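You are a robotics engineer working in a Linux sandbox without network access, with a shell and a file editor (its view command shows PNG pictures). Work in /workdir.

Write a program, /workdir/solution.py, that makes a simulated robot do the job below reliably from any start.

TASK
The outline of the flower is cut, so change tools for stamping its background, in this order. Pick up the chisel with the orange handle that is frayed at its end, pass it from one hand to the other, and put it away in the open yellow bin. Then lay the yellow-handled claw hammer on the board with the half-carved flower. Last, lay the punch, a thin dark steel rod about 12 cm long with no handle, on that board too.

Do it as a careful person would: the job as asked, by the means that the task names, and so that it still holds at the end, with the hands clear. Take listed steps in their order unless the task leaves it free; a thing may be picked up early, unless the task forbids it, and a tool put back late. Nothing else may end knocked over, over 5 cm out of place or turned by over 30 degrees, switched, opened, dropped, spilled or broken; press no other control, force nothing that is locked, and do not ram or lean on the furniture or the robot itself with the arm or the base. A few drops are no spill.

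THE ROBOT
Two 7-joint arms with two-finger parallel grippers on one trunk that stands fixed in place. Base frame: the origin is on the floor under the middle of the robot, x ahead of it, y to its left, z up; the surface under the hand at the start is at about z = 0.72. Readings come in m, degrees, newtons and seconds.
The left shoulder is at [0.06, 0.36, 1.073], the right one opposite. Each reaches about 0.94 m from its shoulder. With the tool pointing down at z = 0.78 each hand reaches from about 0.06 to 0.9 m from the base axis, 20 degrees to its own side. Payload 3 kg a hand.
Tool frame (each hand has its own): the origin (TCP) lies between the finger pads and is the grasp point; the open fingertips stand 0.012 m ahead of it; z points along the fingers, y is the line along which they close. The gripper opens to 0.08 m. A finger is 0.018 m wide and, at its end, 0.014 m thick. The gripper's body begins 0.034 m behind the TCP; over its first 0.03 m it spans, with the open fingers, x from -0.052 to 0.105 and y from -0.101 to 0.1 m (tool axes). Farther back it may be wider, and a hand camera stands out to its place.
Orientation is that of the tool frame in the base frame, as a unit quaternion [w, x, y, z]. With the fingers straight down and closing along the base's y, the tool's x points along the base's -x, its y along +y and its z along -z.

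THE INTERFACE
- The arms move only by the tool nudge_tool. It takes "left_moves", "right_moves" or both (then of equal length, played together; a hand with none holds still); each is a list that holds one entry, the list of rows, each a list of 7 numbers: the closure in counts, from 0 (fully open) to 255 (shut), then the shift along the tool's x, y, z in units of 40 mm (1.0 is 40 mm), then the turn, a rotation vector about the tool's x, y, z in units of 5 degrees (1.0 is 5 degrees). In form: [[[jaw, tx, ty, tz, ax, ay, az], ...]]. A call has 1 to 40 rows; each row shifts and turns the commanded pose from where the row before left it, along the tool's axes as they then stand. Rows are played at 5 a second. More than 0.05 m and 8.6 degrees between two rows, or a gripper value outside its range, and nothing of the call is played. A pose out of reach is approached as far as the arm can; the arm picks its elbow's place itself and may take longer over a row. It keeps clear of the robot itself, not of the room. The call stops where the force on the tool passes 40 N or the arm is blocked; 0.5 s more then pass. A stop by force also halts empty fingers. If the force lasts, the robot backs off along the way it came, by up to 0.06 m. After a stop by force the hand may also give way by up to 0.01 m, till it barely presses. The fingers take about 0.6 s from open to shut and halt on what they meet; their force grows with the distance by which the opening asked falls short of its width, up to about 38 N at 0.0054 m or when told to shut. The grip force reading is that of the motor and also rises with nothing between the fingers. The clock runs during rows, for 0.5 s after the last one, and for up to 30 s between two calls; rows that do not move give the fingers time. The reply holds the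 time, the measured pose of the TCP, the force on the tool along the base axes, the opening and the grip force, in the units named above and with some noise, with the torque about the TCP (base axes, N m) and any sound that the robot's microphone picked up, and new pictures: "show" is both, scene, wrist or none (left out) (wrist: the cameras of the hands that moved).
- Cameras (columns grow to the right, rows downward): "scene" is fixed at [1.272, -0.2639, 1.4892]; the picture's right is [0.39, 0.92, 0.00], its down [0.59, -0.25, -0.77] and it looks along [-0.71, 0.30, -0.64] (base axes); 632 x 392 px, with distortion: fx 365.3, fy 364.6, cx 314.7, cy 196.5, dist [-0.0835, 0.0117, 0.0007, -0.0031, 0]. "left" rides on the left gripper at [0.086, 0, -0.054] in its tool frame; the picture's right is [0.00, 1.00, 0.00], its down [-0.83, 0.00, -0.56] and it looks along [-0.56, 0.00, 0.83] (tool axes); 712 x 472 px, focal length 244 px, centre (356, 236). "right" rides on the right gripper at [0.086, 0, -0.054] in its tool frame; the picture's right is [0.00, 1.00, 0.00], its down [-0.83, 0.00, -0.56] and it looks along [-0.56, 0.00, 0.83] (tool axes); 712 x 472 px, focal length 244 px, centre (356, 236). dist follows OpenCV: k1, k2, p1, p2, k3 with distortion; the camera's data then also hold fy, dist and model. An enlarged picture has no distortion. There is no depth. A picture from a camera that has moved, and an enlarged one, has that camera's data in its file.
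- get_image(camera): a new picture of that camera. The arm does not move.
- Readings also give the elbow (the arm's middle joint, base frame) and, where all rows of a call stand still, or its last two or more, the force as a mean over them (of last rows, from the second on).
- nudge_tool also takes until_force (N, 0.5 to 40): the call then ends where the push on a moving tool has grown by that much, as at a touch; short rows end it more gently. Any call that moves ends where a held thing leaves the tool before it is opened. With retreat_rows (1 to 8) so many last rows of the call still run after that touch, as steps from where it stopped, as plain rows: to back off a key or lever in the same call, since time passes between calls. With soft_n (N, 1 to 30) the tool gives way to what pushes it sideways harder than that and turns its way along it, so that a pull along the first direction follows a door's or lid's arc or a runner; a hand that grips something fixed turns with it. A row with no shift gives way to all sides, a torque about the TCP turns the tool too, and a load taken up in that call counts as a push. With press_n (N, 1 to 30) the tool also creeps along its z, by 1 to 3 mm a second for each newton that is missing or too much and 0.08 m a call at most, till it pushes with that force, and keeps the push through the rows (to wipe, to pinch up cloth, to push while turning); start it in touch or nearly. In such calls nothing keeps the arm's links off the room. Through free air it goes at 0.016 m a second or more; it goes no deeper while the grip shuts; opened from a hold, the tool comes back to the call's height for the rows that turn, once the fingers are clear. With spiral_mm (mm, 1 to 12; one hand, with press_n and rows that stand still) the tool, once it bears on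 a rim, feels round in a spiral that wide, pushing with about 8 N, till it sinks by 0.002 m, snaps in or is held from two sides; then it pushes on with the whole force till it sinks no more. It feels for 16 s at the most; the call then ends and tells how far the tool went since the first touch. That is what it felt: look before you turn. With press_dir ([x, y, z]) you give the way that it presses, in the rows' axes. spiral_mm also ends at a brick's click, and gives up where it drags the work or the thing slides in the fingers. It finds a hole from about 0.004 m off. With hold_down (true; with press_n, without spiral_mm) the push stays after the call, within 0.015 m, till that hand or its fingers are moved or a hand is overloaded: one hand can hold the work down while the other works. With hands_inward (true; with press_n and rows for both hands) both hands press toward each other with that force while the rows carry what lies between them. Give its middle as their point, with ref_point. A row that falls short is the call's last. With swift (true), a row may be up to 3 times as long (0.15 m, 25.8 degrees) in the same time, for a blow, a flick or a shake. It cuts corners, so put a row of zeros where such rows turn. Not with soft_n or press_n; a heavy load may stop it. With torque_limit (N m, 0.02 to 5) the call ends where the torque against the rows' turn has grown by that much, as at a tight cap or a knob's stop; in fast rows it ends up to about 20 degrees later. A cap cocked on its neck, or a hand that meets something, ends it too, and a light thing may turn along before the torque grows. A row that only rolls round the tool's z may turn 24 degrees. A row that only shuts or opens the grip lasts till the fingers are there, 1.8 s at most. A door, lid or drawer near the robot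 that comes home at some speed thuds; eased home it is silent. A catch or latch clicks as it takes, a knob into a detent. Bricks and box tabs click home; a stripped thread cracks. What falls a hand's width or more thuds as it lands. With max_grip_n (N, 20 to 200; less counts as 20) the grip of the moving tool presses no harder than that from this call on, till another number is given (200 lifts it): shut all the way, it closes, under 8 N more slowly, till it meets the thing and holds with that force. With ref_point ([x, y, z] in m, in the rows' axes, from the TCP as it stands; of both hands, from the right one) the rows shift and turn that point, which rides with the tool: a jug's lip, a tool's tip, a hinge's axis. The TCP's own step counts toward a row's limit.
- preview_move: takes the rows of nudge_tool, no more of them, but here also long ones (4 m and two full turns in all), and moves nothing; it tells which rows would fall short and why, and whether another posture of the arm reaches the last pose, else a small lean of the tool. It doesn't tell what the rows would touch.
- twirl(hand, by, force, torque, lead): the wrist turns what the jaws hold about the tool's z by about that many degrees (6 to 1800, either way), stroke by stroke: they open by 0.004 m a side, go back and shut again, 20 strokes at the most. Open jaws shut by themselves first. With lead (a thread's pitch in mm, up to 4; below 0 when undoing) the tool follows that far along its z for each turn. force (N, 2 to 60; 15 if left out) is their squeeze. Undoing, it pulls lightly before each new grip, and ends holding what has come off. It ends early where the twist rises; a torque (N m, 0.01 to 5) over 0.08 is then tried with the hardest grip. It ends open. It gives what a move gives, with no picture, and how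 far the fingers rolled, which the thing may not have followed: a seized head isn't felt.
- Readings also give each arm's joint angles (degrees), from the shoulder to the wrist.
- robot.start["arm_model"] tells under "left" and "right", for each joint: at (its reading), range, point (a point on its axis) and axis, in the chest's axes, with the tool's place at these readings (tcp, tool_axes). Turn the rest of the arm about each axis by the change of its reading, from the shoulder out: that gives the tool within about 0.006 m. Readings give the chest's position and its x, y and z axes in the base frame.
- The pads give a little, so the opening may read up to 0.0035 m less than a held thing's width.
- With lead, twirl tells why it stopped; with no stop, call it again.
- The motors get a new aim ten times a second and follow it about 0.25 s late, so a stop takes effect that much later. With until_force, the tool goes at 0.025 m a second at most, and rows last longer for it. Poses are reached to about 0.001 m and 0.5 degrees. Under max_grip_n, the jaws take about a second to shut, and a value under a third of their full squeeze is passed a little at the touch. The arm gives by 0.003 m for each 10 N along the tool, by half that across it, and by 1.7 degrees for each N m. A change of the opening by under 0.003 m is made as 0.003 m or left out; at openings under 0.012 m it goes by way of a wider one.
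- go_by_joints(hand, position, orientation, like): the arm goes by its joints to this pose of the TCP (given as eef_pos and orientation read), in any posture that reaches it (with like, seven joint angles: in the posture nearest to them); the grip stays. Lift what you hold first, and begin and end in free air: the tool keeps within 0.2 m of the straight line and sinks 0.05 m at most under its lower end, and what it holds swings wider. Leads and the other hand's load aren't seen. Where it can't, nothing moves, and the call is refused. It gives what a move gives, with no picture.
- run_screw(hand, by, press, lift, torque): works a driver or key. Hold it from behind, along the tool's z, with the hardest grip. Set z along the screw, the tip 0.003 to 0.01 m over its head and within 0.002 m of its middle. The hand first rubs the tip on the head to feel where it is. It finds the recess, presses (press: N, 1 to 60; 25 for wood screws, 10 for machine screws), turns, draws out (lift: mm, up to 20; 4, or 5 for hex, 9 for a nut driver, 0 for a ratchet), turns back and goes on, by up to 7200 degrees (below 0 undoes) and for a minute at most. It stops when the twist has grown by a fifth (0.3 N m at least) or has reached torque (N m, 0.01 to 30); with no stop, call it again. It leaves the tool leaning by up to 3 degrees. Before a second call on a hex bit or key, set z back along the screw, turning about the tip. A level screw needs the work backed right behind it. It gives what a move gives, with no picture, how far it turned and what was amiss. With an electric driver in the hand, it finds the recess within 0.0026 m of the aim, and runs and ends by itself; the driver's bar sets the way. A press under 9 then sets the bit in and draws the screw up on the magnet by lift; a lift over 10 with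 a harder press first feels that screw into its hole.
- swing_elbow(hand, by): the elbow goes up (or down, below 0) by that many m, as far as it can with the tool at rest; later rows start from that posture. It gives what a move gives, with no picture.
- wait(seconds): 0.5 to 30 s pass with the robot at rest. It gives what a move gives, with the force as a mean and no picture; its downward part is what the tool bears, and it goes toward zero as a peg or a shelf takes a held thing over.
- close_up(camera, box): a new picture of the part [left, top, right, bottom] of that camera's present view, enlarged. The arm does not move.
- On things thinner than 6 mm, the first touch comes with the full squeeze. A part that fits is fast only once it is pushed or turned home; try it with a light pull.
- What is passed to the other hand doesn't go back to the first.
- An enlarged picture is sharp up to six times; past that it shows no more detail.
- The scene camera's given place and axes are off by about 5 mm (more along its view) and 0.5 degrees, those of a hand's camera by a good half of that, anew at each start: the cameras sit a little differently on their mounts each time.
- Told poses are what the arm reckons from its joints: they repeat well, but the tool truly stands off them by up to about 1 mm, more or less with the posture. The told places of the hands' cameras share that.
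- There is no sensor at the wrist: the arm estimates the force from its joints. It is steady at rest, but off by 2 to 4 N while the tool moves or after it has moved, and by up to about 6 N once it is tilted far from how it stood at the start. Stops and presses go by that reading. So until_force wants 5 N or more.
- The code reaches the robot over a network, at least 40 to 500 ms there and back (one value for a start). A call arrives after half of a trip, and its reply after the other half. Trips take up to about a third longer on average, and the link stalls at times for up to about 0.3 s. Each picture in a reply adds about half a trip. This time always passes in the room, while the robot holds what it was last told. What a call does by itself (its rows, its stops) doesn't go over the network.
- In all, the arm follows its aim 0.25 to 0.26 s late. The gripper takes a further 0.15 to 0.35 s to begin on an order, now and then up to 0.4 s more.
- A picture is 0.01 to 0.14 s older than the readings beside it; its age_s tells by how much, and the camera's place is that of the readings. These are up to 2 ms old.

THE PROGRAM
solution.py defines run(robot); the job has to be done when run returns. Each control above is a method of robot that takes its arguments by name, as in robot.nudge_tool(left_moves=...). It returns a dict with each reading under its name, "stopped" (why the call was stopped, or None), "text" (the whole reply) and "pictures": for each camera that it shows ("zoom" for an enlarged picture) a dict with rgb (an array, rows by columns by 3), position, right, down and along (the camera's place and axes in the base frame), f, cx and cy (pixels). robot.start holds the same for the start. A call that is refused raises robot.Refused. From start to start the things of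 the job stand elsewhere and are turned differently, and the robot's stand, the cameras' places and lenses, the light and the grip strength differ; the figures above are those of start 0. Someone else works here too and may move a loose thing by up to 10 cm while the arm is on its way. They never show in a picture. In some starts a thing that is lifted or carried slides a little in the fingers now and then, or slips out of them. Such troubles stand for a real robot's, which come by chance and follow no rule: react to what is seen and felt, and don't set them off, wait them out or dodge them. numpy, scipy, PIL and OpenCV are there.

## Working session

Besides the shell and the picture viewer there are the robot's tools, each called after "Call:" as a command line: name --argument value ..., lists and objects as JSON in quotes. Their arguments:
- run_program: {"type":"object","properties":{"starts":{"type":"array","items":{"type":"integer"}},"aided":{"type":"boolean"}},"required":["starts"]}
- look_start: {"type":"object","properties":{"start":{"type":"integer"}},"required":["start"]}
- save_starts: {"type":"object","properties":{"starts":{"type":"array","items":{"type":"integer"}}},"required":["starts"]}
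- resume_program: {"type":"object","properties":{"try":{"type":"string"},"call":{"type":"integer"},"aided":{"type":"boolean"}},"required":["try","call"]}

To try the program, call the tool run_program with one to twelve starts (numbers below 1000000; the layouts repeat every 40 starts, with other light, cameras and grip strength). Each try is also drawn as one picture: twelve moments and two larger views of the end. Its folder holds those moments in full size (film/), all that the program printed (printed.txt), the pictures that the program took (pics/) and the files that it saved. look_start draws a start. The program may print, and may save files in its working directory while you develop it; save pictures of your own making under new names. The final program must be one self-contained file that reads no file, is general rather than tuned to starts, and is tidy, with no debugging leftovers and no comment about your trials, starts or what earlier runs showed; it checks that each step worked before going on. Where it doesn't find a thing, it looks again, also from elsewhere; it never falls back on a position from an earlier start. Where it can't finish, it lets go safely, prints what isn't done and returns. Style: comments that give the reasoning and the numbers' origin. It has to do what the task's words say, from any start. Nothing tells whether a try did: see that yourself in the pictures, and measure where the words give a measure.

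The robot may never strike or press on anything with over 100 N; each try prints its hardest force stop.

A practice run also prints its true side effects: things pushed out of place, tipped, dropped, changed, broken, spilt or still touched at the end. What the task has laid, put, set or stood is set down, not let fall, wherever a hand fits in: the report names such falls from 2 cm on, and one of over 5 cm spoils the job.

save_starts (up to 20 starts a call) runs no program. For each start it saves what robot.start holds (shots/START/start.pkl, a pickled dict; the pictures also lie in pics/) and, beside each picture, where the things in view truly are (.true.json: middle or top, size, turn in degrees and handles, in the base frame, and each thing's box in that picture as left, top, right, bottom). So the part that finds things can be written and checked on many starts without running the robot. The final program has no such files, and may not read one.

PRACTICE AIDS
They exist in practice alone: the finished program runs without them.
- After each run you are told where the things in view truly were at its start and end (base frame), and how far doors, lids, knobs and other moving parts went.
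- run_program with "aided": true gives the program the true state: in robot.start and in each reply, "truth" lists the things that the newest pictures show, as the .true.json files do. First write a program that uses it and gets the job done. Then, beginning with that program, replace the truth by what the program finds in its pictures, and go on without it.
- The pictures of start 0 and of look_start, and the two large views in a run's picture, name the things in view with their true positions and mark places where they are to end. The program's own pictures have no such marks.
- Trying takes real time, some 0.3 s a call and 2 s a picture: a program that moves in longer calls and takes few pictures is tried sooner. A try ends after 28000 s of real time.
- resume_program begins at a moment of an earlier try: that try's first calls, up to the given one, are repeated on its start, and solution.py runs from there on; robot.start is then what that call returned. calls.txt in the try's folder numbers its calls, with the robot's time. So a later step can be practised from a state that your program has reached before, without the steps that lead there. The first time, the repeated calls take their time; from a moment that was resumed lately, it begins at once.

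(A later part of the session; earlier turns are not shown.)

```bash
cd /workdir && cat src/50_plan.py
```

```text
# ---------------------------------------------------------------------------
# Choosing grips, places and routes
# ---------------------------------------------------------------------------

# How a tool may be taken: at which stations (the first is the best), with which
# pitches, how far askew (shutting turns the tool into line), and whether the
# camera may be on the side that the tool's axis points to.
Style = namedtuple("Style", "stations pitches skews either_way")
BY_HANDLE = Style([-0.04, -0.05], [15, 25, 5], [0, 10, 20, 30, 42], False)
BY_BLADE = Style([0.078], [15, 25, 5, -8], [0, 10, 20, 30, 42], False)
BY_NECK = Style([-0.08, -0.088, -0.068], [0, -8, 8, 16, 24], [0, 8, 16], True)
BY_SHANK = Style([0, -0.022, 0.022, -0.042, 0.042], [0, -10, 10, -20, 20, 30, 37, 44],
                 [0, 15, 30, 42, 54], True)

Grip = namedtuple("Grip", "hand pose hold opening cost")
Drag = namedtuple("Drag", "hand pose closing shift cost")

# The cost of sweeping other things along: more than that of a drag that only brings
# the tool nearer and has to be followed by another.
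SWEEPING = 150


def deepest(width):
    """The most depth at which a round thing is still pinched, rather than squeezed out.

    The fingertips then meet it 0.4 of its radius, or 24 degrees, above its middle.
    """
    return TIP + 0.2 * width


def shortfall(gap, wanted):
    """A cost that is zero at the wanted gap and one at no gap."""
    return np.maximum(1 - gap / wanted, 0) ** 2


class Planner:
    """Knows where the bin and the board are, and keeps the arms clear."""

    def __init__(self, hands):
        self.hands = hands
        self.bin = self.board = None

    def other(self, hand):
        return next(h for h in self.hands if h is not hand)

    def support(self, xy):
        """Height of what lies under points: the bench, the board or the bin's floor."""
        z = np.full(np.shape(xy)[:-1], TABLE)
        for place, size, top in ((self.board, (BOARD_LENGTH, BOARD_WIDTH), BOARD_TOP),
                                 (self.bin, (BIN_LENGTH, BIN_WIDTH), BIN_FLOOR)):
            if place is not None:
                z[(2 * np.abs(to_local(xy, place)) < size).all(-1)] = top
        return z

    def ground_under(self, poses, opening):
        """The highest support under the fingertips, with 0.003 m to spare all round."""
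        half = np.broadcast_to(opening, len(poses))[:, None] / 2
        x, side, y = grid([-0.012, 0.012], [-1, 1], [-0.003, 0.017]).T
        return self.support(hand_points(poses, x, side * (half + y), TIP)).max(1)

    def clearance(self, hand, q, poses, load=None, alone=False):
        """Least gap of arm, fingers and load to the bin, the bench and the other arm."""
        centres, radii = hand.arm.body(q), hand.arm.spheres[:, 3]
        gap = (centres[..., 2] - radii).min(1) - TABLE
        if not alone:
            arm = self.other(hand).arm
            others = arm.body(self.other(hand).q[None])[0, arm.outline]
            apart = np.linalg.norm(centres[:, hand.arm.outline, None] - others, axis=-1)
            apart -= radii[hand.arm.outline, None] + arm.spheres[arm.outline, 3]
            gap = np.minimum(gap, apart.min((1, 2)) - 0.02)
        if self.bin is not None:
            parts = [(centres, radii), (finger_points(poses, 0.05), 0.012)]
            if load:
                tool, hold = load
                parts.append((points_on(held_pose(poses, hold), tool.spheres), tool.spheres[:, 2]))
                swung = np.linspace(0, tool.hang(hold) - 0.015, 6)[:, None] * [0, 0, -1]
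                parts.append((poses[:, None, :3] + swung, 0.015))
            for points, radius in parts:
                gap = np.minimum(gap, (gap_to_bin(points, self.bin) - radius).min(1))
        return gap

    def rate(self, hand, poses, load=None, alone=True):
        """Cost of poses for a hand: infinite out of reach or in collision."""
        q, reached = hand.arm.postures(poses)
        gap = self.clearance(hand, q, poses, load, alone)
        to_end = np.minimum(q - hand.arm.limits[:, 0], hand.arm.limits[:, 1] - q).min(1)
        # The arm is straight at 27 degrees of the elbow's joint.
        cost = (4 * shortfall(gap, 0.03) + 2 * shortfall(to_end, 20 * DEG)
                + 2 * shortfall(q[:, 3] - 27 * DEG, 25 * DEG))
        for pose in hand.failed:
            cost += 3 * (np.abs(poses - pose) < [0.03, 0.03, 0.12, 12 * DEG, 7 * DEG]).all(1)
        return np.where(reached & (gap > 0.004), cost, np.inf)

    def route(self, hand, goals, costs, ends=None, alone=False):
        """The way to the best goal that the arm can follow from its present posture.

        The hand goes up, across and down, no higher than it must, and from the
        goal on to its end pose, if there is one. A load had better go round the
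        bin than over it: what slips in there cannot be reached again. Far out,
        a leaning hand cannot turn all round; it is then drawn in to 0.5 m from
        the shoulder and turned there, upright. Returns the goal's index and the way.
        """
        load = (hand.load, hand.hold) if hand.load else None
        ends = goals if ends is None else ends
        order = np.argsort(costs)[:np.isfinite(costs).sum()]
        now = self.clearance(hand, hand.q[None], hand.pose[None], load, alone)[0]
        for first, drawn_in in grid(range(0, min(len(order), 48), 8), [0, 1]):
            index, rise, bend = grid(order[first:first + 8], [0, 0.05, 0.1, 0.15, 0.2, 0.28],
                                     [0, -0.25, 0.25] if load else [0]).T
            index = index.astype(int)
            start = np.tile(hand.pose, (len(index), 1))
            up, over = (at_height(poses, np.maximum(poses[:, 2], hand.carry_height + rise))
                        for poses in (start, goals[index]))
            halfway = shifted((up + over) / 2, bend[:, None] * (over - up)[:, [1, 0]] * [-1, 1])
            between = [halfway.copy(), halfway.copy()]
            if drawn_in:
                shoulder = hand.arm.shoulder[:2]
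                for poses, beside in zip(between, (up, over)):
                    poses[:, :2] = shoulder + 0.5 * unit(halfway[:, :2] - shoulder)
                    poses[:, 3:] = beside[:, 3:] * [1, 0]
            corners = np.array([start, up, *between, over, goals[index], ends[index]])
            counts = (4, 12, 12 * drawn_in, 12, 4, 4)
            path = np.vstack([np.linspace(a, b, count + 1)[1:]
                              for a, b, count in zip(corners, corners[1:], counts)])
            q, followed, gaps = np.tile(hand.q, (len(index), 1)), True, np.zeros(path.shape[:2])
            for step, poses in enumerate(path):
                q, reached = hand.arm.solve(poses, q, 12)
                followed = followed & reached
                gaps[step] = self.clearance(hand, q, poses, load, alone)
            clear = followed & (gaps.min(0) > min(0.003, now - 0.002)) & (gaps[-1] > 0.003)
            cost = (costs[index] + 2 * rise + np.abs(bend) + 4 * shortfall(gaps[4:-8].min(0), 0.03)
                    + 2 * shortfall(gaps[-8:].min(0), 0.02))
            if load:
                aside = gap_to_bin(at_height(path[..., :3], BIN_RIM), self.bin)
                cost += 8 * shortfall(np.maximum(aside, 0), 0.08).mean(0)
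            if clear.any():
                best = np.where(clear, cost, np.inf).argmin()
                way = corners[range(6) if bend[best] or drawn_in else [0, 1, 4, 5], best]
                moves = np.abs(np.diff(way, axis=0)).max(1) > 1e-6
                return index[best], way[1:][moves] if moves.any() else way[-1:]
        raise Setback(f"no clear way for the {hand.name} hand")

    def grips(self, hand, tool, pose, style, clutter):
        """All the ways for a hand to take a tool that is at pose, the best first.

        0.012 m of play on either side covers the camera's error several times;
        where there is no room for that, half of it has to do.
        """
        if np.linalg.norm(pose[:2] - hand.arm.shoulder[:2]) > REACH + np.abs(style.stations).max():
            return []
        skews = np.unique(np.outer([-1, 1], style.skews)) * DEG
        station, pitch, skew, turns, play = grid(
            style.stations, np.array(style.pitches) * DEG, skews,
            np.arange(-2, 2, 1 if style.either_way else 2), [0.012, 0.006]).T
        yaw = (pose[3] + skew) % (2 * np.pi) + turns * np.pi
        yaw = np.where(yaw > 2 * np.pi, yaw - 4 * np.pi, yaw)
        width = np.array([tool.width_at(s) for s in station])
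        opening = (width + 2 * play) / np.cos(skew) + 0.018 * np.abs(np.tan(skew))
        opening = np.minimum(opening, FULL_OPENING)
        on_axis = np.column_stack([pose[:3] + station[:, None] * axis_of(pose), yaw, pitch])
        # The pads' middle goes on the axis, unless a fingertip's lower corner
        # would then come within 0.002 m of what is under it.
        ground = self.ground_under(on_axis, opening)
        least = (ground + 0.002 + 0.008 * np.abs(np.sin(pitch)) - on_axis[:, 2]) / np.cos(pitch)
        depth = np.maximum(PAD, least + TIP)
        poses = backed_off(on_axis, depth[:, None])
        dip = np.where(turns % 2, np.pi - pose[4], pose[4]) - pitch
        cost = (self.rate(hand, poses) + 15 * np.abs(station - style.stations[0])
                + (skew / (30 * DEG)) ** 2 + 0.7 * (pitch / (25 * DEG) - style.pitches[0] / 25) ** 2
                + 0.1 * np.abs(yaw - hand.pose[3]) + 1.5 * (play < 0.012) + 4 * (depth > TIP + 0.002)
                + 3 * clutter(finger_points(poses, opening)[:, :2]).sum(1))
        # Well askew, a finger meets the tool with its edge, and a leaning one with the upper.
        edge = 0.009 * np.abs(np.sin(pitch)) * (np.abs(skew) > 20 * DEG)
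        cost[depth + edge > deepest(width)] = np.inf
        return [Grip(hand, poses[i], Hold(station[i], depth[i], dip[i]), opening[i], cost[i])
                for i in np.argsort(cost)[:np.isfinite(cost).sum()]]

    def drags(self, hand, tool, pose, shifts, shift_costs, clutter):
        """Ways to draw a tool along by a fingertip on its back, the best first.

        The open hand's farther finger reaches 0.047 m past any grip, and by closing
        it can draw 0.03 m where the hand has no room to move. Next to the board's
        edge, it is set on just one half of the back.
        """
        off, aside, yaw, pitch, side = grid(
            [0, -0.025, 0.025, -0.048, 0.048], [0, -0.007, 0.007], np.arange(-200, 201, 10) * DEG,
            np.array([0, -10, 10, -20, 20, 32, 44]) * DEG, [-1, 1]).T
        back = points_on(pose, np.column_stack([tool.balance + off, aside]))
        poses = raised(np.column_stack([back, yaw, pitch]), tool.width_at(tool.balance) / 2)
        ground = poses[:, 2] - 0.002
        # A leaning fingertip touches with its lower edge.
        edge, finger = -0.008 * np.sign(pitch)[:, None], side[:, None] * (FULL_OPENING / 2 + 0.007)
        poses[:, :3] = hand_points(poses, -edge, -finger, -TIP)[:, 0]
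        cost = (self.rate(hand, poses) + 40 * np.abs(off) + 150 * np.abs(aside) + np.abs(pitch)
                + 0.1 * np.abs(yaw - hand.pose[3]))
        tips = finger_points(poses, FULL_OPENING)[:, :2]
        cost[self.ground_under(poses, FULL_OPENING) > ground] = np.inf
        best = np.argsort(cost + SWEEPING * clutter(tips).max(1))[:100]
        index, shift, closes = grid(best, np.arange(len(shifts)), [0, 1]).T
        closing = 0.03 * closes
        moves = shifts[shift] + (closing * side[index])[:, None] * across(yaw[index])
        moves[np.linalg.norm(moves, axis=1) < 0.015] = 0
        ends = shifted(poses[index], moves)
        closed, moved = (finger_points(at, FULL_OPENING - 2 * closing)[:, :2]
                         for at in (poses[index], ends))
        swept = np.vstack([np.linspace(tips[index], closed, 4), np.linspace(closed, moved, 12)])
        cost = (cost[index] + shift_costs[shift] + self.rate(hand, ends) + 0.3 * closes
                + SWEEPING * clutter(swept).max((0, 2)))
        cost[self.ground_under(ends, FULL_OPENING - 2 * closing) > ground[index]] = np.inf
        return [Drag(hand, poses[index[i]], closing[i], moves[i], cost[i])
                for i in np.argsort(cost)[:np.isfinite(cost).sum()]]

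    def shifts(self, hands, tool, pose, style, clutter):
        """Shifts that may bring a tool to where one of hands can take it, and their costs.

        One that does not yet do so counts by how near it brings the tool to an arm.
        """
        far, angle = grid([0.03, 0.06, 0.1], np.arange(8) * 45 * DEG + pose[3]).T
        shifts, costs = far[:, None] * heading(angle), []
        for shift in shifts:
            moved = shifted(pose, shift)
            swept = points_on(np.linspace(pose, moved, 11), tool.spheres)
            blocked = (self.support(swept) > swept[..., 2]) | (gap_to_bin(swept, self.bin) < 0.005)
            cost = min(min([grip.cost for grip in self.grips(hand, tool, moved, style, clutter)]
                           + [20 + 100 * np.linalg.norm(moved[:2] - hand.arm.shoulder[:2])])
                       for hand in hands)
            costs.append(np.inf if blocked[1:].sum(1).max() > blocked[0].sum()
                         else cost + 30 * np.linalg.norm(shift) + SWEEPING * clutter(swept).max())
        return shifts, np.array(costs)

    def board_places(self, hand, tool, hold, beside=None):
        """Hand poses that lay a tool on the board, and their costs.

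        beside is the pose of the hammer, if it lies there already.
        """
        if tool is HAMMER:
            spots = grid([-0.015, 0, 0.015], [-0.02, -0.01, 0, 0.01, 0.02],
                         np.add.outer([0, 180], [-8, -4, 0, 4, 8]).ravel() * DEG)
        else:
            spots = grid(np.linspace(-0.12, 0.12, 9), np.linspace(-0.064, 0.064, 17),
                         np.arange(0, 360, 10) * DEG)
        lying = tool.lying(np.column_stack([to_world(spots[:, :2], self.board),
                                            self.board[2] + spots[:, 2]]), BOARD_TOP)
        poses = holding_pose(lying, hold)
        margin = board_margin(tool, lying, self.board)
        cost = np.where(margin > 0.008, 4 * shortfall(margin, 0.03), np.inf)
        # The hammer's handle goes to one side and the punch to the other: the far one,
        # away from the bench's edge, unless an arm could hardly get across to there.
        punch_side = np.sign(across(self.board[2])[0] * (0.68 - np.linalg.norm(self.board[:2])))
        if tool is HAMMER:
            butt = points_on(lying, np.array([[0.1, 0]]))[:, 0]
            cost += 15 * punch_side * to_local(butt, self.board)[:, 1]
        elif beside is not None:
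            keep = np.isfinite(cost)
            poses, lying, cost = poses[keep], lying[keep], (cost - 5 * punch_side * spots[:, 1])[keep]
            parts = np.concatenate([points_on(lying, tool.spheres), finger_points(poses, 0.024),
                                    low_corners(poses)], 1)
            apart = np.linalg.norm(parts[:, :, None] - points_on(beside, HAMMER.spheres), axis=-1)
            gap = (apart - HAMMER.spheres[:, 2]).min((1, 2)) - 0.008
            cost += np.where(gap > 0.003, 4 * shortfall(gap, 0.025), np.inf)
        poses, source = windings(poses[np.isfinite(cost)])
        cost = cost[np.isfinite(cost)][source]
        return poses, cost + self.rate(hand, poses, (tool, hold))

    def bin_ways(self, hand, hold):
        """Ways that lay the chisel into the bin, each from over its rim, and their costs.

        The hand is wider than the bin, so at the end its body stays 0.002 m over
        the rim and the chisel slopes down to its butt on the floor. It is only
        0.012 m shorter than the floor, so it lies a little across. The tip is
        better at the closed end: at the other one it could catch on the low wall.
        """
        ways, costs = [], []
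        slopes = np.linspace(10, 50, 161) * DEG
        for askew, end in grid(np.array([-21, -16, -10, 10, 16, 21]) * DEG, [0, np.pi]):
            yaw = self.bin[2] + end + askew
            butt = to_world([0 if end else -0.006, 0], self.bin) - 0.09 * heading(yaw)
            lasts = holding_pose(on_its_butt(butt, yaw, slopes),
                                 hold._replace(dip=max(hold.dip, -22 * DEG)))
            palm = lasts[:, 2] + PALM * np.cos(lasts[:, 4]) - 0.018 * np.abs(np.sin(lasts[:, 4]))
            way = [lasts[np.argmax(palm > BIN_RIM + 0.002)]]
            if hold.dip < -50 * DEG:
                # Upright, it would jam. The hand leans it to 50 degrees with the butt
                # just off the floor; from there on the floor turns it in the fingers.
                leaning = on_its_butt(butt + 0.025 * heading(yaw), yaw,
                                      np.linspace(-hold.dip, 50 * DEG, 5))
                way[:0] = raised(holding_pose(leaning, hold), 0.004)
            way = np.array([at_height(way[0], BIN_RIM + CHISEL.hang(hold) + 0.025), *way])
            for winding in (0, 2 * np.pi):
                way[:, 3] = yaw % (2 * np.pi) - winding
                ways.append(way.copy())
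                costs.append(1.0 * (not end) + abs(abs(askew) - 16 * DEG) / (10 * DEG))
        ways = np.array(ways)
        # Rated from a little higher, since the fingers do belong into the bin.
        rates = self.rate(hand, raised(ways, 0.06).reshape(-1, 5)).reshape(len(ways), -1)
        return ways, costs + rates.max(1)

    def meeting(self, giver, taker):
        """Poses of the giving hand that offer the chisel upright, and their costs.

        They lie low, away from the bin and past the board's middle, so that a chisel
        that slips stays on the bench and within reach.
        """
        side = taker.arm.side
        chisel = grid([0.54, 0.6, 0.66, 0.72], side * np.array([-0.24, -0.18, -0.12, -0.06, 0]),
                      [0.92, 0.95], side * np.array([60, 90, 120]) * DEG, [HANGING.dip])
        giving, taking = holding_pose(chisel, giver.hold), taking_poses(chisel)
        taking = self.rate(taker, raised(taking, 0.06).reshape(-1, 5)).reshape(len(chisel), -1)
        cost = (self.rate(giver, giving) + taking.min(1) + 5 * chisel[:, 2]
                + 2 * np.linalg.norm(giving[:, :2] - giver.pose[:2], axis=1)
                + 4 * shortfall(gap_to_bin(at_height(giving[:, :3], TABLE), self.bin), 0.3)
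                + 2 * np.linalg.norm(giving[:, :2] - self.bin[:2], axis=1)
                + shortfall(giving[:, 0] - self.board[0], 0.08)
                + 0.5 * np.abs(giving[:, 3] - giver.pose[3]))
        return giving, cost

    def viewpoints(self, hand, target, distance):
        """Poses whose camera looks down on a point from about that distance."""
        yaw, pitch, lean, far = grid(np.arange(-180, 181, 30) * DEG, np.array([0, 15, 30]) * DEG,
                                     np.array([0, 15, 30]) * DEG, [1, 1.25]).T
        # The camera looks 34 degrees off the tool's z; the fingers come in at 50.
        lean = np.minimum(lean, 36 * DEG - pitch)
        sight = np.column_stack([heading(yaw) * np.sin(lean)[:, None], -np.cos(lean)])
        camera = target - distance * far[:, None] * sight
        poses = np.column_stack([camera, yaw, pitch])
        poses[:, :3] -= tool_axes(poses) @ CAMERA
        cost = (self.rate(hand, poses) + 0.5 * np.abs(yaw - hand.pose[3]) + 2 * (far - 1)
                + np.linalg.norm(poses[:, :3] - hand.pose[:3], axis=1)
                + (lean / (35 * DEG)) ** 2 + ((lean + pitch - 25 * DEG) / (35 * DEG)) ** 2)
        if self.bin is not None and gap_to_bin(target, self.bin) > 0:
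            line = np.linspace(target + [0, 0, 0.03], camera, 12, axis=1)
            cost += 3 * shortfall(np.maximum(gap_to_bin(line[:, 2:], self.bin).min(1), 0), 0.06)
        return poses, np.where(poses[:, 2] >= CARRY + 0.02, cost, np.inf)

    def side_steps(self, view, target):
        """Poses 0.08 m from that of a view, best across its picture and toward the target.

        The hand does not turn, so that errors of the camera's mount cancel in depth.
        """
        hand, turns = view.hand, np.arange(8) * 45 * DEG
        steps = 0.08 * across(hand.pose[3] + turns)
        poses = shifted(hand.pose, steps)
        return poses, (self.rate(hand, poses) + np.abs(np.sin(turns))
                       + 10 * np.linalg.norm(view.origin[:2] + steps - target, axis=1))


# The chisel is passed and carried hanging from the end of its blade. That way
# it cannot swing round, and its tip stays 0.01 m short of the hand's body.
HANGING = Hold(station=0.078, depth=PAD, dip=-90 * DEG)


def on_its_butt(xy, yaw, slopes):
    """Poses of the chisel with its butt, 0.035 m across, on the bin's floor at xy."""
    z = BIN_FLOOR + 0.0155 * np.cos(slopes) + 0.0085 * np.sin(slopes)
    poses = np.column_stack(np.broadcast_arrays(*xy, z, yaw, -slopes))
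    poses[:, :3] += 0.097 * axis_of(poses)
    return poses


def taking_poses(chisel):
    """Poses that take the blade from above, closing across the giver's fingers.

    Only in that direction can the chisel have turned in them, so that is where
    the taker needs its whole opening.
    """
    poses = np.repeat(chisel[..., None, :], 4, -2)
    poses[..., :3] += HANGING.station * axis_of(poses) + [0, 0, HANGING.depth]
    poses[..., 3] = poses[..., 3] % np.pi + np.array([-1.5, -0.5, 0.5, 1.5]) * np.pi
    poses[..., 4] = 0
    return poses


def backed_off(poses, by):
    poses = np.array(poses)
    poses[..., :3] -= by * tool_axes(poses)[..., 2]
    return poses
```

```bash
cd /workdir && cat src/60_job.py; cat dev/build.sh dev/logger.py dev/ev.py dev/data.py dev/show.py dev/show2.py dev/ed.py dev/exp.sh
```

```text
# ---------------------------------------------------------------------------
# The job
# ---------------------------------------------------------------------------

# A camera sees 0.2 m round a spot well enough, so these spots cover the bench.
SCAN = list(grid([0.45, 0.65, 0.85], np.linspace(-0.42, 0.54, 6)))
TRIES = 12


def count_near(spots, point, within):
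    return sum(np.linalg.norm(np.subtract(spot[:2], point[:2])) < within for spot in spots)


class Job:
    def __init__(self, robot):
        readings = dict(robot.start)
        self.hands = [Hand(robot, readings, name) for name in ("left", "right")]
        self.plan = Planner(self.hands)
        self.leads = {}                  # for each tool, the spots at which to look first
        self.doubts = defaultdict(list)  # and those at which it only seemed to lie
        self.vetoes = defaultdict(list)  # those at which a close look did not bear it out
        self.lost = defaultdict(int)     # how often a whole search has not turned it up
        self.laid = {}                   # poses of the tools that were seen on the board
        self.taker = None                # the hand that the chisel was passed to

    # -- getting about --

    def holder(self, tool):
        return next((hand for hand in self.hands if hand.load is tool), None)

    def travel(self, hand, goals, costs, ends=None, alone=False):
        index, way = self.plan.route(hand, goals, costs, ends, alone)
        hand.go(*way)
        return index

    def park(self, hand):
        """Up and out to the hand's own side, where it is in nobody's way."""
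        side = hand.arm.side
        if side * hand.pose[1] < 0.42 or hand.pose[2] < 1.0:
            poses = grid([0.45], [0.5 * side], [1.05], -side * np.arange(4) * 45 * DEG, [0])
            costs = self.plan.rate(hand, poses) + np.abs(poses[:, 3] - hand.pose[3])
            self.travel(hand, poses, costs, alone=True)

    def make_room(self, hand, target):
        """Park the other hand if it is near where this one is to work."""
        other = self.plan.other(hand)
        if other.arm.side * (other.pose[1] - target[1]) < 0.45:
            self.park(other)

    def view(self, xy, distance):
        """A picture from over a spot, by the hand that is at work or else the nearer one."""
        hand = min(self.hands, key=lambda h: (not h.load, np.linalg.norm(h.arm.shoulder[:2] - xy)))
        self.make_room(hand, xy)
        self.travel(hand, *self.plan.viewpoints(hand, np.array([*xy, TABLE]), distance))
        if not hand.load and hand.opening < FULL_OPENING:
            hand.open(FULL_OPENING)
        return View(hand)

    def two_views(self, xy, distance):
        first = self.view(xy, distance)
        self.travel(first.hand, *self.plan.side_steps(first, xy))
        return [first, View(first.hand)]

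    # -- finding things --

    def survey(self):
        """Find the bin and the board, and note where each tool seems to lie.

        From 0.4 m the cameras pass high over everything.
        """
        spots = [(0.55, 0.27), (0.85, 0.25), (0.55, -0.27), (0.85, -0.25)]
        views = [self.view(spot, 0.4) for spot in spots]
        more = iter(SCAN)
        while True:
            self.plan.bin, self.plan.board = find_box(BIN, views), find_box(BOARD, views)
            if self.plan.bin is not None and self.plan.board is not None:
                break
            spot = next(more, None)
            if spot is None:
                raise Setback("the bin or the board is nowhere to be seen")
            views = views[-3:] + [self.view(spot, 0.4)]
        for tool in (CHISEL, HAMMER, PUNCH):
            fits = [fit._replace(score=fit.score + looks_right(tool, [view], fit))
                    for view in views for fit in tool_fits(tool, [view], self.plan.support)[:3]]
            self.leads[tool] = [fit.where[:2] for fit in best_first(fits)[:4]]

    def search(self, tool):
        """A tool's pose and the view that showed it, or None if it is nowhere.

        Only a look from right above counts; anything like the tool that shows
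        farther off is the next spot to look at. The thin punch needs a nearer look.
        """
        spots, looked = list(self.leads[tool]), []
        if self.lost[tool] < 2:
            spots += sorted(SCAN, key=lambda spot: np.linalg.norm(spot - self.leads[tool][0]))
        while spots:
            spot = spots.pop(0)
            if count_near(looked, spot, 0.05):
                continue
            looked.append(spot)
            try:
                views = self.two_views(spot, 0.25 if tool is PUNCH else 0.32)
            except Slip:
                raise
            except Setback:
                continue
            fits = [fit for fit in tool_fits(tool, views, self.plan.support)
                    if count_near(self.doubts[tool], fit.where, 0.02) < 2]
            right = [fit for fit in fits if looks_right(tool, views, fit, not self.lost[tool])]
            for pose, _ in right[:1]:
                if count_near(looked, pose, 0.09):
                    self.leads[tool] = [pose[:2]]
                    return pose, views[0]
            spots[:0] = [fit.where[:2] for fit in right[:1] or fits[:2] if fit.score > 0.4]
        self.doubts[tool].clear()
        self.lost[tool] += 1
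        return None

    def locate(self, tool):
        found = self.search(tool)
        if not found:
            raise Setback(f"the {tool.name} is nowhere to be seen")
        return found

    def refit(self, box, view, old):
        """The place of the bin or the board in a new view; the old one if it is hidden."""
        place = find_box(box, [view], old)
        return old if place is None else place

    def in_bin(self, pose):
        return gap_to_bin(pose[:3], self.plan.bin) < 0

    # -- picking up and setting down --

    def hover(self, choices, height):
        """Bring a hand over the best grip or drag that it can get to, and return that one."""
        for options in sorted(filter(None, choices), key=lambda options: options[0].cost):
            hand, poses = options[0].hand, np.array([option.pose for option in options])
            self.make_room(hand, poses[0])
            try:
                index, way = self.plan.route(hand, raised(poses, height),
                                             np.array([option.cost for option in options]), poses)
            except Setback:
                continue
            hand.open(getattr(options[index], "opening", FULL_OPENING))
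            hand.go(*way)
            return options[index]
        return None

    def choices(self, hands, tool, found, style, onward):
        """For each hand its grips; onward(grip) is the cost of going on from one."""
        pose, view = found
        clutter, choices = clutter_around(view, tool, pose), []
        for hand in hands:
            later, grips = {}, []
            for grip in self.plan.grips(hand, tool, pose, style, clutter):
                if grip.hold not in later and len(later) < 8:
                    later[grip.hold] = onward(grip)
                if np.isfinite(later.get(grip.hold, np.inf)):
                    grips.append(grip._replace(cost=grip.cost + later[grip.hold]))
            choices.append(sorted(grips, key=lambda grip: grip.cost))
        return choices

    def draw_out(self, hands, tool, found, style):
        """Draw a tool that none of hands can take to a better place.

        0.003 m below the touch, the fingertip presses with 4 to 9 N.
        """
        pose, view = found
        clutter = clutter_around(view, tool, pose)
        shifts, costs = self.plan.shifts(hands, tool, pose, style, clutter)
        drag = self.hover([self.plan.drags(hand, tool, pose, shifts, costs, clutter)
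                           for hand in self.hands], 0.03)
        if drag is None:
            raise Setback(f"no hand can get at the {tool.name}")
        hand = drag.hand
        touched = hand.feel(raised(drag.pose, -0.007), creep=0.014)
        if touched and hand.pose[2] < drag.pose[2] + 0.007:
            pressed = raised(hand.pose, -0.003)
            hand.feel(pressed, force=20)
            hand.open(FULL_OPENING - 2 * drag.closing)
            if drag.shift.any():
                hand.feel(shifted(hand.pose, drag.shift), force=20)
        else:
            hand.failed.append(drag.pose)
        hand.go(raised(hand.pose, 0.04))

    def pick(self, hands, tool, found, style, onward):
        """Take up a tool that was found, and return the hand that has it."""
        grip = self.hover(self.choices(hands, tool, found, style, onward), HOVER)
        if grip is None:
            self.draw_out(hands, tool, found, style)
            raise Setback(f"the {tool.name} lay where no hand could take it")
        hand, goal, pose = grip.hand, grip.pose, found[0]
        for height in (HOVER, 0.04):
            if height < HOVER:
                hand.go(raised(goal, height))
            seen = confirm(tool, View(hand), pose)
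            # The hand's own shadow can hide a dark tool. If it was found at the
            # same spot once more, it has not been moved.
            if seen is None and not count_near(self.vetoes[tool], found[0], 0.012):
                self.vetoes[tool].append(found[0])
                raise Setback(f"the {tool.name} is no longer where it was")
            if seen is not None and height == HOVER:
                goal, pose = moved_along(goal, place_of(pose), place_of(seen)), seen
        hold, expected = grip.hold, tool.width_at(grip.hold.station)
        if hand.feel(goal, creep=0.005):
            hold = hold._replace(depth=hold.depth + hand.pose[2] - goal[2])
            if hold.depth > deepest(expected):
                hand.failed.append(goal)
                self.doubts[tool].append(pose)
                raise Setback(f"the fingers came down on something by the {tool.name}")
            hand.go(raised(hand.pose, 0.0015))
        # The pads give by up to 0.0035 m, and a blade is 0.003 m or 0.012 m by how it lies.
        width = hand.shut()
        if width < EMPTY or abs(width - expected) > 0.008:
            hand.open(grip.opening)
            hand.failed.append(goal)
            self.doubts[tool].append(pose)
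            raise Setback(f"the fingers missed the {tool.name}")
        hand.load, hand.hold = tool, hold
        if self.in_bin(pose):
            hand.go(at_height(goal, hand.carry_height + BIN_RIM - BOARD_TOP))
        else:
            hand.taken_from = goal
            hand.go(at_height(goal, max(hand.carry_height, goal[2] + 0.03)))
        return hand

    def set_down(self, hand, goal):
        """Lower the load till it bears, let go and rise.

        A tool that has swung round in the fingers is levelled by what it comes down
        on; the hammer takes 12 N for that. If it jams on its end, the hand goes on
        slantwise, away from that end. The aim lies deep enough to reach the bench.
        """
        force = 12 if hand.load is HAMMER else 8
        away = (-np.sign(hand.load.heavy_end(hand.hold))
                * heading(place_of(held_pose(goal, hand.hold))[2]))
        for _ in range(2):
            touched = hand.feel(raised(goal, -0.035), force=force, creep=0.049)
            # It may have slid down in the fingers, but no farther than to their tips.
            high = hand.pose[2] - goal[2]
            if touched and high < TIP - PAD + hand.width / 2:
                hand.open(hand.width + 0.014)
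                hand.go(raised(hand.pose, HOVER))
                return
            goal = goal + [*away * high / 2, 0, 0, 0]
        hand.failed.append(goal)
        raise Setback(f"the {hand.load.name} does not come to lie")

    def put_back(self, hand):
        poses = hand.taken_from[None]
        self.make_room(hand, hand.taken_from)
        self.leads[hand.load] = [hand.taken_from[:2]]
        self.travel(hand, at_height(poses, hand.carry_height), np.zeros(1), poses)
        self.set_down(hand, hand.taken_from)

    # -- the chisel --

    def hand_over(self, giver):
        """The giver holds the chisel upright and the other hand takes it from above."""
        taker = self.plan.other(giver)
        self.park(taker)
        self.travel(giver, *self.plan.meeting(giver, taker))
        goals = taking_poses(held_pose(giver.pose, giver.hold))
        above = raised(goals, 0.06)
        taker.open(FULL_OPENING)
        index = self.travel(taker, above, self.plan.rate(taker, above), goals)
        giver.check_load()
        giver.hold = station_by_butt(giver)
        goal = goals[index]
        goal[:3] = taking_poses(held_pose(giver.pose, giver.hold))[0, :3]
        if taker.feel(goal):
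            # The tip has met the hand's body; it belongs 0.012 m farther out.
            taker.go(raised(taker.pose, 0.012))
        if taker.shut() < EMPTY:
            taker.open(FULL_OPENING)
            taker.go(raised(goal, 0.1))
            self.park(taker)
            self.put_back(giver)
            raise Setback("the blade was missed")
        taker.load, taker.hold, self.taker = CHISEL, HANGING, taker
        taker.taken_from = at_height(goal, self.plan.support(goal[:2]) + 0.02)
        giver.open(0.06)
        giver.go(backed_off(giver.pose, 0.1))
        taker.check_load()

    def put_in_bin(self, hand):
        self.make_room(hand, self.plan.bin)
        for _ in range(4):
            planned, hold = self.plan.bin, hand.hold
            ways, costs = self.plan.bin_ways(hand, hold)
            index = self.travel(hand, ways[:, 0], costs)
            view = View(hand)
            self.plan.bin = find_box(BIN, [view], planned)
            if self.plan.bin is None:
                self.plan.bin = planned
                self.plan.bin = self.refit(BIN, self.view(planned[:2], 0.45), planned)
                continue
            if hold.dip != HANGING.dip:
                hand.hold = dip_by_handle(hand, view)
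            if about_same(planned, self.plan.bin) and abs(hand.hold.dip - hold.dip) < 10 * DEG:
                break
        else:
            raise Setback("the bin cannot be made out")
        way = moved_along(ways[index], planned, self.plan.bin)
        hand.go(way[0])
        if hold.dip == HANGING.dip:
            # The height at which the butt meets the floor tells how far the blade has slid.
            touched = hand.feel(raised(way[1], -0.025), creep=0.04)
            slid = hand.pose[2] - way[1, 2] + 0.004
            if not touched or slid > 0.03:
                hand.go(at_height(hand.pose, way[0, 2]))
                raise Setback("the chisel did not find the bin's floor")
            hand.hold = hold._replace(station=hold.station + slid)
            way = self.plan.bin_ways(hand, hand.hold)[0][index]
            way[:, 3] = hand.pose[3]
        if len(way) > 2:
            hand.feel(*way[1:-1], force=14)
        if hand.feel(way[-1], force=12, creep=0.006) and hand.pose[2] > way[-1, 2] + 0.004:
            hand.failed.append(way[-1])
            hand.go(at_height(hand.pose, way[0, 2]))
< truncated lines 323-329 >
...sel is in the bin, with no blade sticking out that could be taken."""
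        pose, view = found
        return self.in_bin(pose) and not self.plan.grips(self.taker, CHISEL, pose, BY_BLADE,
                                                         clutter_around(view, CHISEL, pose))

    def stow_chisel(self):
        """Once it has been passed, only the taking hand may pick the chisel up again."""
        def into_bin(hand):
            return self.plan.bin_ways(hand, HANGING)[1].min()
        if not self.holder(CHISEL):
            found = self.locate(CHISEL)
            if not self.taker:
                giver = self.pick(self.hands, CHISEL, found, BY_HANDLE,
                                  lambda grip: into_bin(self.plan.other(grip.hand)))
                giver.hold = station_by_butt(giver)
            elif self.is_stowed(found):
                return
            else:
                self.pick([self.taker], CHISEL, found, BY_BLADE, lambda grip: into_bin(grip.hand))
                self.taker.hold = dip_by_handle(self.taker, View(self.taker))
        if not self.taker:
            self.hand_over(self.holder(CHISEL))
        self.put_in_bin(self.taker)
        # The walls may hide it; it was felt on the floor, so it is in if it is nowhere else.
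        found = self.search(CHISEL)
        if found:
            self.plan.bin = self.refit(BIN, found[1], self.plan.bin)
            if not self.is_stowed(found):
                raise Setback("the chisel is not inside the bin")

    # -- the hammer and the punch --

    def look_at_board(self):
        """See where the board is, and which of the tools laid on it lie within its edges.

        The hammer's outline has the claw on both sides, hence the 0.01 m of grace.
        """
        view = self.view(self.plan.board[:2], 0.32)
        self.plan.board = self.refit(BOARD, view, self.plan.board)
        for tool, pose in list(self.laid.items()):
            self.leads[tool] = [self.laid.pop(tool)[:2]]
            seen = confirm(tool, view, pose)
            pose = self.locate(tool)[0] if seen is None else seen
            if board_margin(tool, pose, self.plan.board) > -0.01:
                self.laid[tool] = pose

    def lay(self, tool):
        def places(hand, hold):
            return self.plan.board_places(hand, tool, hold, self.laid.get(HAMMER))
        hand = self.holder(tool)
        if hand:
            self.look_at_board()
        else:
            self.laid.pop(tool, None)
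            hand = self.pick(self.hands, tool, self.locate(tool),
                             BY_NECK if tool is HAMMER else BY_SHANK,
                             lambda grip: places(grip.hand, grip.hold)[1].min(initial=np.inf))
        self.make_room(hand, self.plan.board)
        for _ in range(3):
            planned = self.plan.board
            poses, costs = places(hand, hand.hold)
            goal = poses[self.travel(hand, at_height(poses, hand.carry_height + 0.01), costs, poses)]
            self.plan.board = self.refit(BOARD, View(hand), planned)
            if about_same(planned, self.plan.board):
                break
        else:
            raise Setback("the board cannot be made out")
        self.set_down(hand, goal)
        self.laid[tool] = tool.lying(place_of(held_pose(hand.pose, hand.hold)), BOARD_TOP)
        self.look_at_board()
        if tool not in self.laid:
            raise Setback(f"the {tool.name} is not on the board")

    # -- the whole --

    def persist(self, step, *args):
        """Try a step till it works, and tell whether it did.

        A grip that has led nowhere twice is given up for another one.
        """
        stuck = 0
        for _ in range(TRIES):
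            try:
                if stuck >= 2:
                    stuck = 0
                    self.free_hands()
                step(*args)
                return True
            except Slip as slip:
                print(f"Once more: {slip}.")
                self.leads[slip.tool] = slip.spots
            except Setback as setback:
                print(f"Once more: {setback}.")
            stuck = stuck + 1 if any(hand.load for hand in self.hands) else 0
        return False

    def work(self):
        """Do the steps in their order; returns those that are not done."""
        todo = ["putting the chisel into the bin", "laying the hammer", "laying the punch"]
        if not (self.persist(self.survey) and self.persist(self.stow_chisel)):
            return todo
        for _ in range(3):
            if not self.persist(self.lay, HAMMER):
                return todo[1:]
            if not self.persist(self.lay, PUNCH):
                return todo[2:]
            if HAMMER in self.laid:
                return []
        return todo[1:2]

    def free_hands(self):
        for hand in self.hands:
            if hand.load:
                self.put_back(hand)
                hand.failed.append(hand.taken_from)

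    def clear_hands(self):
        self.free_hands()
        for hand in sorted(self.hands, key=lambda hand: -hand.arm.side * hand.pose[1]):
            self.park(hand)


def run(robot):
    job = Job(robot)
    left_over = job.work()
    if not job.persist(job.clear_hands):
        left_over.append("clearing the hands")
    print(f"Not done: {', '.join(left_over)}." if left_over else "The job is done.")
#!/bin/bash
cd /workdir
case "$1" in
 stub) cat src/00* src/10* src/20* dev/stub.py src/40* src/50* src/60* > solution.py;;
 log) cat src/[0-6]*.py dev/logger.py > solution.py;;
 *) cat src/[0-6]*.py > solution.py;;
esac
python3 -m py_compile solution.py && wc -l solution.py


# ---- development logging ----
import pickle, sys, time
NAMES={'chisel':'flat chisel with the frayed handle','hammer':'claw hammer','punch':'matting punch','bin':'offcut bin','board':'half-carved flower board'}
_LOG=[]; _T={}; _JOB=[]
np.set_printoptions(precision=3,suppress=True,linewidth=200)
def _note(r):
    for t in r.get('truth') or []:
        old=_T.get(t['name'])
        if old and np.linalg.norm(np.array(old['centre'])-t['centre'])>0.004 and not any(h.load and NAMES[h.load.name]==t['name'] for h in _JOB[0].hands) and 'pink' not in t['name'] and 'chip' not in t['name']:
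            print('   MOVED',t['name'],old['centre'],old.get('yaw'),'->',t['centre'],t.get('yaw'),t.get('tilt'))
        _T[t['name']]=t
def _now(): return 't=%.0f'%_JOB[0].hands[0].readings['time_s']
def _true(n):
    t=_T.get(NAMES[n])
    if not t: return None
    y=(t['yaw']-90*(n in('hammer','bin')))*DEG; c=np.array(t['centre'][:2])
    return np.array([*(c-0.005*across(y)*(n=='hammer')),y])
def _err(n,p):
    t=_true(n)
    return '' if t is None else 'err %s'%np.round(np.r_[to_local(p,t)*1000,wrap(p[2]-t[2],np.pi if n in('board','punch') else 2*np.pi)/DEG],1)
def _picture(h):
    r=h.robot.get_image(camera=h.name); _note(r); p=dict(r['pictures'][h.name]); hands=_JOB[0].hands
    for g in hands:
        if g.load and NAMES[g.load.name] in _T:
            t=_T[NAMES[g.load.name]]; e=held_pose(g.pose,g.hold)
            print('   inhand',g.name,g.load.name,'off',g.axes.T@(np.array(t['centre'])-e[:3]),'tilt',t['tilt'],'exp',round(abs(wrap(e[4],np.pi))/DEG),'w',g.width,_now())
    p['rgb']=cv2.imencode('.png',p['rgb'])[1]
    f=sys._getframe(2); why=[]
    while f and len(why)<3: why.append(f.f_code.co_name); f=f.f_back
    _LOG.append(dict(cam=h.name,pic=p,truth=dict(_T),seen=[t['name'] for t in r.get('truth') or []],hands=[dict(q=g.q,pose=g.pose,width=g.width,load=g.load and g.load.name,hold=g.hold and tuple(g.hold)) for g in hands],why='<'.join(why),bin=_JOB[0].plan.bin,board=_JOB[0].plan.board))
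    return r['pictures'][h.name]
Hand.picture=_picture
def _wrap(owner,name,say):
    fn=owner[name] if isinstance(owner,dict) else getattr(owner,name)
    def new(*a,**k):
        out=fn(*a,**k)
        text=say(out,*a,**k)
        if text: print(' ',name,text,_now(),'pic',len(_LOG)-1)
        return out
    owner.__setitem__(name,new) if isinstance(owner,dict) else setattr(owner,name,new)
_G=globals()
_wrap(_G,'find_box',lambda o,box,views,old=None:f"{box.colour} {o} {'' if o is None else _err(box.colour,o)}")
_wrap(_G,'tool_fits',lambda o,tool,views,s:len(views)>1 and tool.name+' '+' | '.join('%s dip %.0f s%.2f f%.2f'%(f.where[:3],f.where[4]/DEG,f.score,np.fmax.reduce([firmness(tool,v,f.where) for v in views])) for f in o[:3:2])+' '+_err(tool.name,place_of(o[0].where))+' true z %s'%(_T.get(NAMES[tool.name]) or {'centre':[0]})['centre'][-1])
def _conf(o,tool,view,pose):
    f=refine(tool,[view],pose)
    return f"{tool.name} {'OK' if o is not None else 'NO'} s{np.nanmean(tool_contrasts(tool,view,f.where[None])):.2f} shown {np.isfinite(tool_contrasts(tool,view,f.where[None])).mean():.2f} d {np.round(to_local(f.where,place_of(pose))*1000,1)} {wrap(f.where[3]-pose[3])/DEG:.1f} {_err(tool.name,place_of(f.where))}"
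_wrap(_G,'confirm',_conf)
_wrap(_G,'station_by_butt',lambda o,h:'%.3f -> %.3f'%(h.hold.station,o.station))
_wrap(_G,'dip_by_handle',lambda o,h,v:'%.0f -> %.0f'%(h.hold.dip/DEG,o.dip/DEG))
_wrap(Job,'hover',lambda g,*a:'None' if g is None else f"{g.hand.name} {g.pose[:3]} yaw {g.pose[3]/DEG:.0f} pitch {g.pose[4]/DEG:.0f} cost {g.cost:.1f} "+(f"st {g.hold.station} depth {g.hold.depth:.4f} open {g.opening:.3f}" if isinstance(g,Grip) else f"DRAG {g.closing} {g.shift}"))
_wrap(Hand,'shut',lambda o,h:f"{h.name} {o}")
_wrap(Hand,'feel',lambda o,h,*way,**k:f"{h.name} {o} dz {h.pose[2]-way[-1][2]:.4f} z {h.pose[2]:.4f} F {h.reading('force')} {k}")
_wrap(Hand,'play',lambda o,h,rows,**k:o and not k and f"{h.name} STOPPED {o[:150]}")
_wrap(Job,'look_at_board',lambda o,s:' '.join(f"{t.name} margin {board_margin(t,p,s.plan.board):.3f}" for t,p in s.laid.items()))
_init=Job.__init__
def _new_init(s,robot):
    _init(s,robot); _JOB.append(s); _note(robot.start)
Job.__init__=_new_init
_run=run
def run(robot):
    t0=time.time()
    try: _run(robot)
    finally:
        print('real',round(time.time()-t0),'cpu',round(time.process_time()),_now())
        pickle.dump(dict(log=_LOG,start={k:v for k,v in robot.start.items() if k!='pictures'}),open('log.pkl','wb'))
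# the details go to a file, so that only setbacks are shown
import builtins
_DET=open('detail.txt','w')
def print(*a,**k):
    builtins.print(*a,file=_DET,flush=True)
    if not str(a[0]).startswith(' '): builtins.print(*a,_now())
import sys,types,importlib.util,glob,time
sys.path[:0]=['/workdir','/workdir/dev']
from data import *
src=''.join(open(f).read() for f in sorted(glob.glob('/workdir/src/[0-6]*.py')))
S=types.ModuleType('S'); exec(compile(src,'/workdir/tmp/all.py','exec'),S.__dict__)
open('/workdir/tmp/all.py','w').write(src)
DEG=S.DEG
def fake_hand(e):
    h=e['hands'][e['cam']=='right']
    return types.SimpleNamespace(picture=lambda:pic(e),pose=h['pose'],axes=S.tool_axes(h['pose']),width=h['width'],hold=h['hold'] and S.Hold(*h['hold']),load=h['load'] and getattr(S,h['load'].upper()))
def view(e):
    return S.View(fake_hand(e))
def place(e,n):
    t=e['truth'][NAMES[n]]; y=(t['yaw']-90*(n in('hammer','bin')))*DEG; c=np.array(t['centre'][:2])
    if n=='hammer': c=c-0.005*S.across(y)
    return np.array([*c,y])
def support(e):
    plan=S.Planner([])
    plan.bin,plan.board=(e['bin'],e['board']) if e.get('bin') is not None else (place(e,'bin'),place(e,'board'))
    return plan.support
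def err(p,t,period=2*np.pi):
    return np.r_[S.to_local(p,t)*1000,S.wrap(p[2]-t[2],period)/DEG]
def draw(v,rgb,tool,pose,col=(0,255,0)):
    for r in tool.rods:
        if r.colour:
            q=v.pixels(S.points_on(pose,np.array([r.start,r.end]))).astype(int)
            cv2.line(rgb,tuple(map(int,q[0])),tuple(map(int,q[1])),col,1); cv2.circle(rgb,tuple(map(int,q[0])),2,col,1)
np.set_printoptions(precision=2,suppress=True,linewidth=200)
def job_at(e):
    """A Job whose hands stand as in a log entry."""
    from scipy.spatial.transform import Rotation
    robot=types.SimpleNamespace(start=dict(e['start']),Refused=Exception)
    job=S.Job(robot)
    for h,d in zip(job.hands,e['hands']):
        r=h.readings; r[h.name+'_joint angles']=np.degrees(d['q']); r[h.name+'_eef_pos']=d['pose'][:3]; r[h.name+'_grip_width']=d['width']
        r[h.name+'_orientation']=np.roll(Rotation.from_matrix(S.tool_axes(d['pose'])).as_quat(),1)
        if d['load']: h.load=getattr(S,d['load'].upper()); h.hold=S.Hold(*d['hold'])
    job.plan.bin,job.plan.board=e['bin'],e['board']
    return job
import pickle,glob,cv2,numpy as np
NAMES={'chisel':'flat chisel with the frayed handle','hammer':'claw hammer','punch':'matting punch','bin':'offcut bin','board':'half-carved flower board'}
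def entries(pat='*'):
    for f in sorted(glob.glob(f'/workdir/runs/{pat}/log.pkl')):
        d=pickle.load(open(f,'rb'))
        if not isinstance(d,dict) or 'log' not in d: continue
        for k,e in enumerate(d['log']):
            e['id']=f.split('/')[-2].replace('start','')+f':{k}'; e['start']=d['start']; e['k']=k
            yield e
def pic(e):
    p=dict(e['pic']); p['rgb']=cv2.imdecode(p['rgb'],1)
    for k in ('position','right','down','along'): p[k]=np.array(p[k])
    return p
import sys; sys.path.insert(0,'/workdir/dev')
from data import *
E=list(entries(sys.argv[1])); ks=list(map(int,sys.argv[2:])); ims=[]
for k in ks:
    im=pic(E[k])['rgb'][:,:,::-1].copy(); cv2.putText(im,f"{k} {E[k]['why']}",(5,18),0,0.55,(255,255,255),2); ims.append(im)
n=2 if len(ims)<=4 else 3
while len(ims)%n: ims.append(0*ims[0])
m=np.vstack([np.hstack(ims[i:i+n]) for i in range(0,len(ims),n)])
cv2.imwrite('/workdir/tmp/m.png',m)
"""show2.py tool RUN:k ... : pictures with the true tool's ends marked"""
import sys; sys.path.insert(0,'/workdir/dev')
from ev import *
name=sys.argv[1]; tool=getattr(S,name.upper()); ims=[]; cache={}
for a in sys.argv[2:]:
    run,k=a.split(':'); 
    if run not in cache: cache[run]=list(entries(run.replace('_','_start')))
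    e=cache[run][int(k)]; v=view(e); im=pic(e)['rgb'][:,:,::-1].copy()
    pl=place(e,name); pose=np.array([*pl[:2],e['truth'][NAMES[name]]['centre'][2],pl[2],0])
    for q in v.pixels(S.points_on(pose,np.array([[-0.075,0],[0.075,0]]))).astype(int): cv2.circle(im,tuple(map(int,q)),3,(0,255,255),1)
    cv2.putText(im,f"{a} {e['why']}",(5,18),0,0.55,(255,255,255),2); ims.append(im)
n=2 if len(ims)<=4 else 3
while len(ims)%n: ims.append(0*ims[0])
cv2.imwrite('/workdir/tmp/m.png',np.vstack([np.hstack(ims[i:i+n]) for i in range(0,len(ims),n)]))
def sub(p,*pairs):
    s=open(p).read()
    for a,b in zip(pairs[::2],pairs[1::2]):
        assert s.count(a)==1,(p,s.count(a),a)
        s=s.replace(a,b)
    open(p,'w').write(s)
def cut(p,a,b,new):
    s=open(p).read(); assert s.count(a)==1,(a,s.count(a)); i=s.index(a); j=s.index(b,i) if b else len(s)
    open(p,'w').write(s[:i]+new+s[j:])
#!/bin/bash
# exp.sh file : logging build with _run() replaced by the experiment
cd /workdir
cat src/[0-6]*.py dev/logger.py $1 > solution.py
python3 -m py_compile solution.py && wc -l solution.py
```

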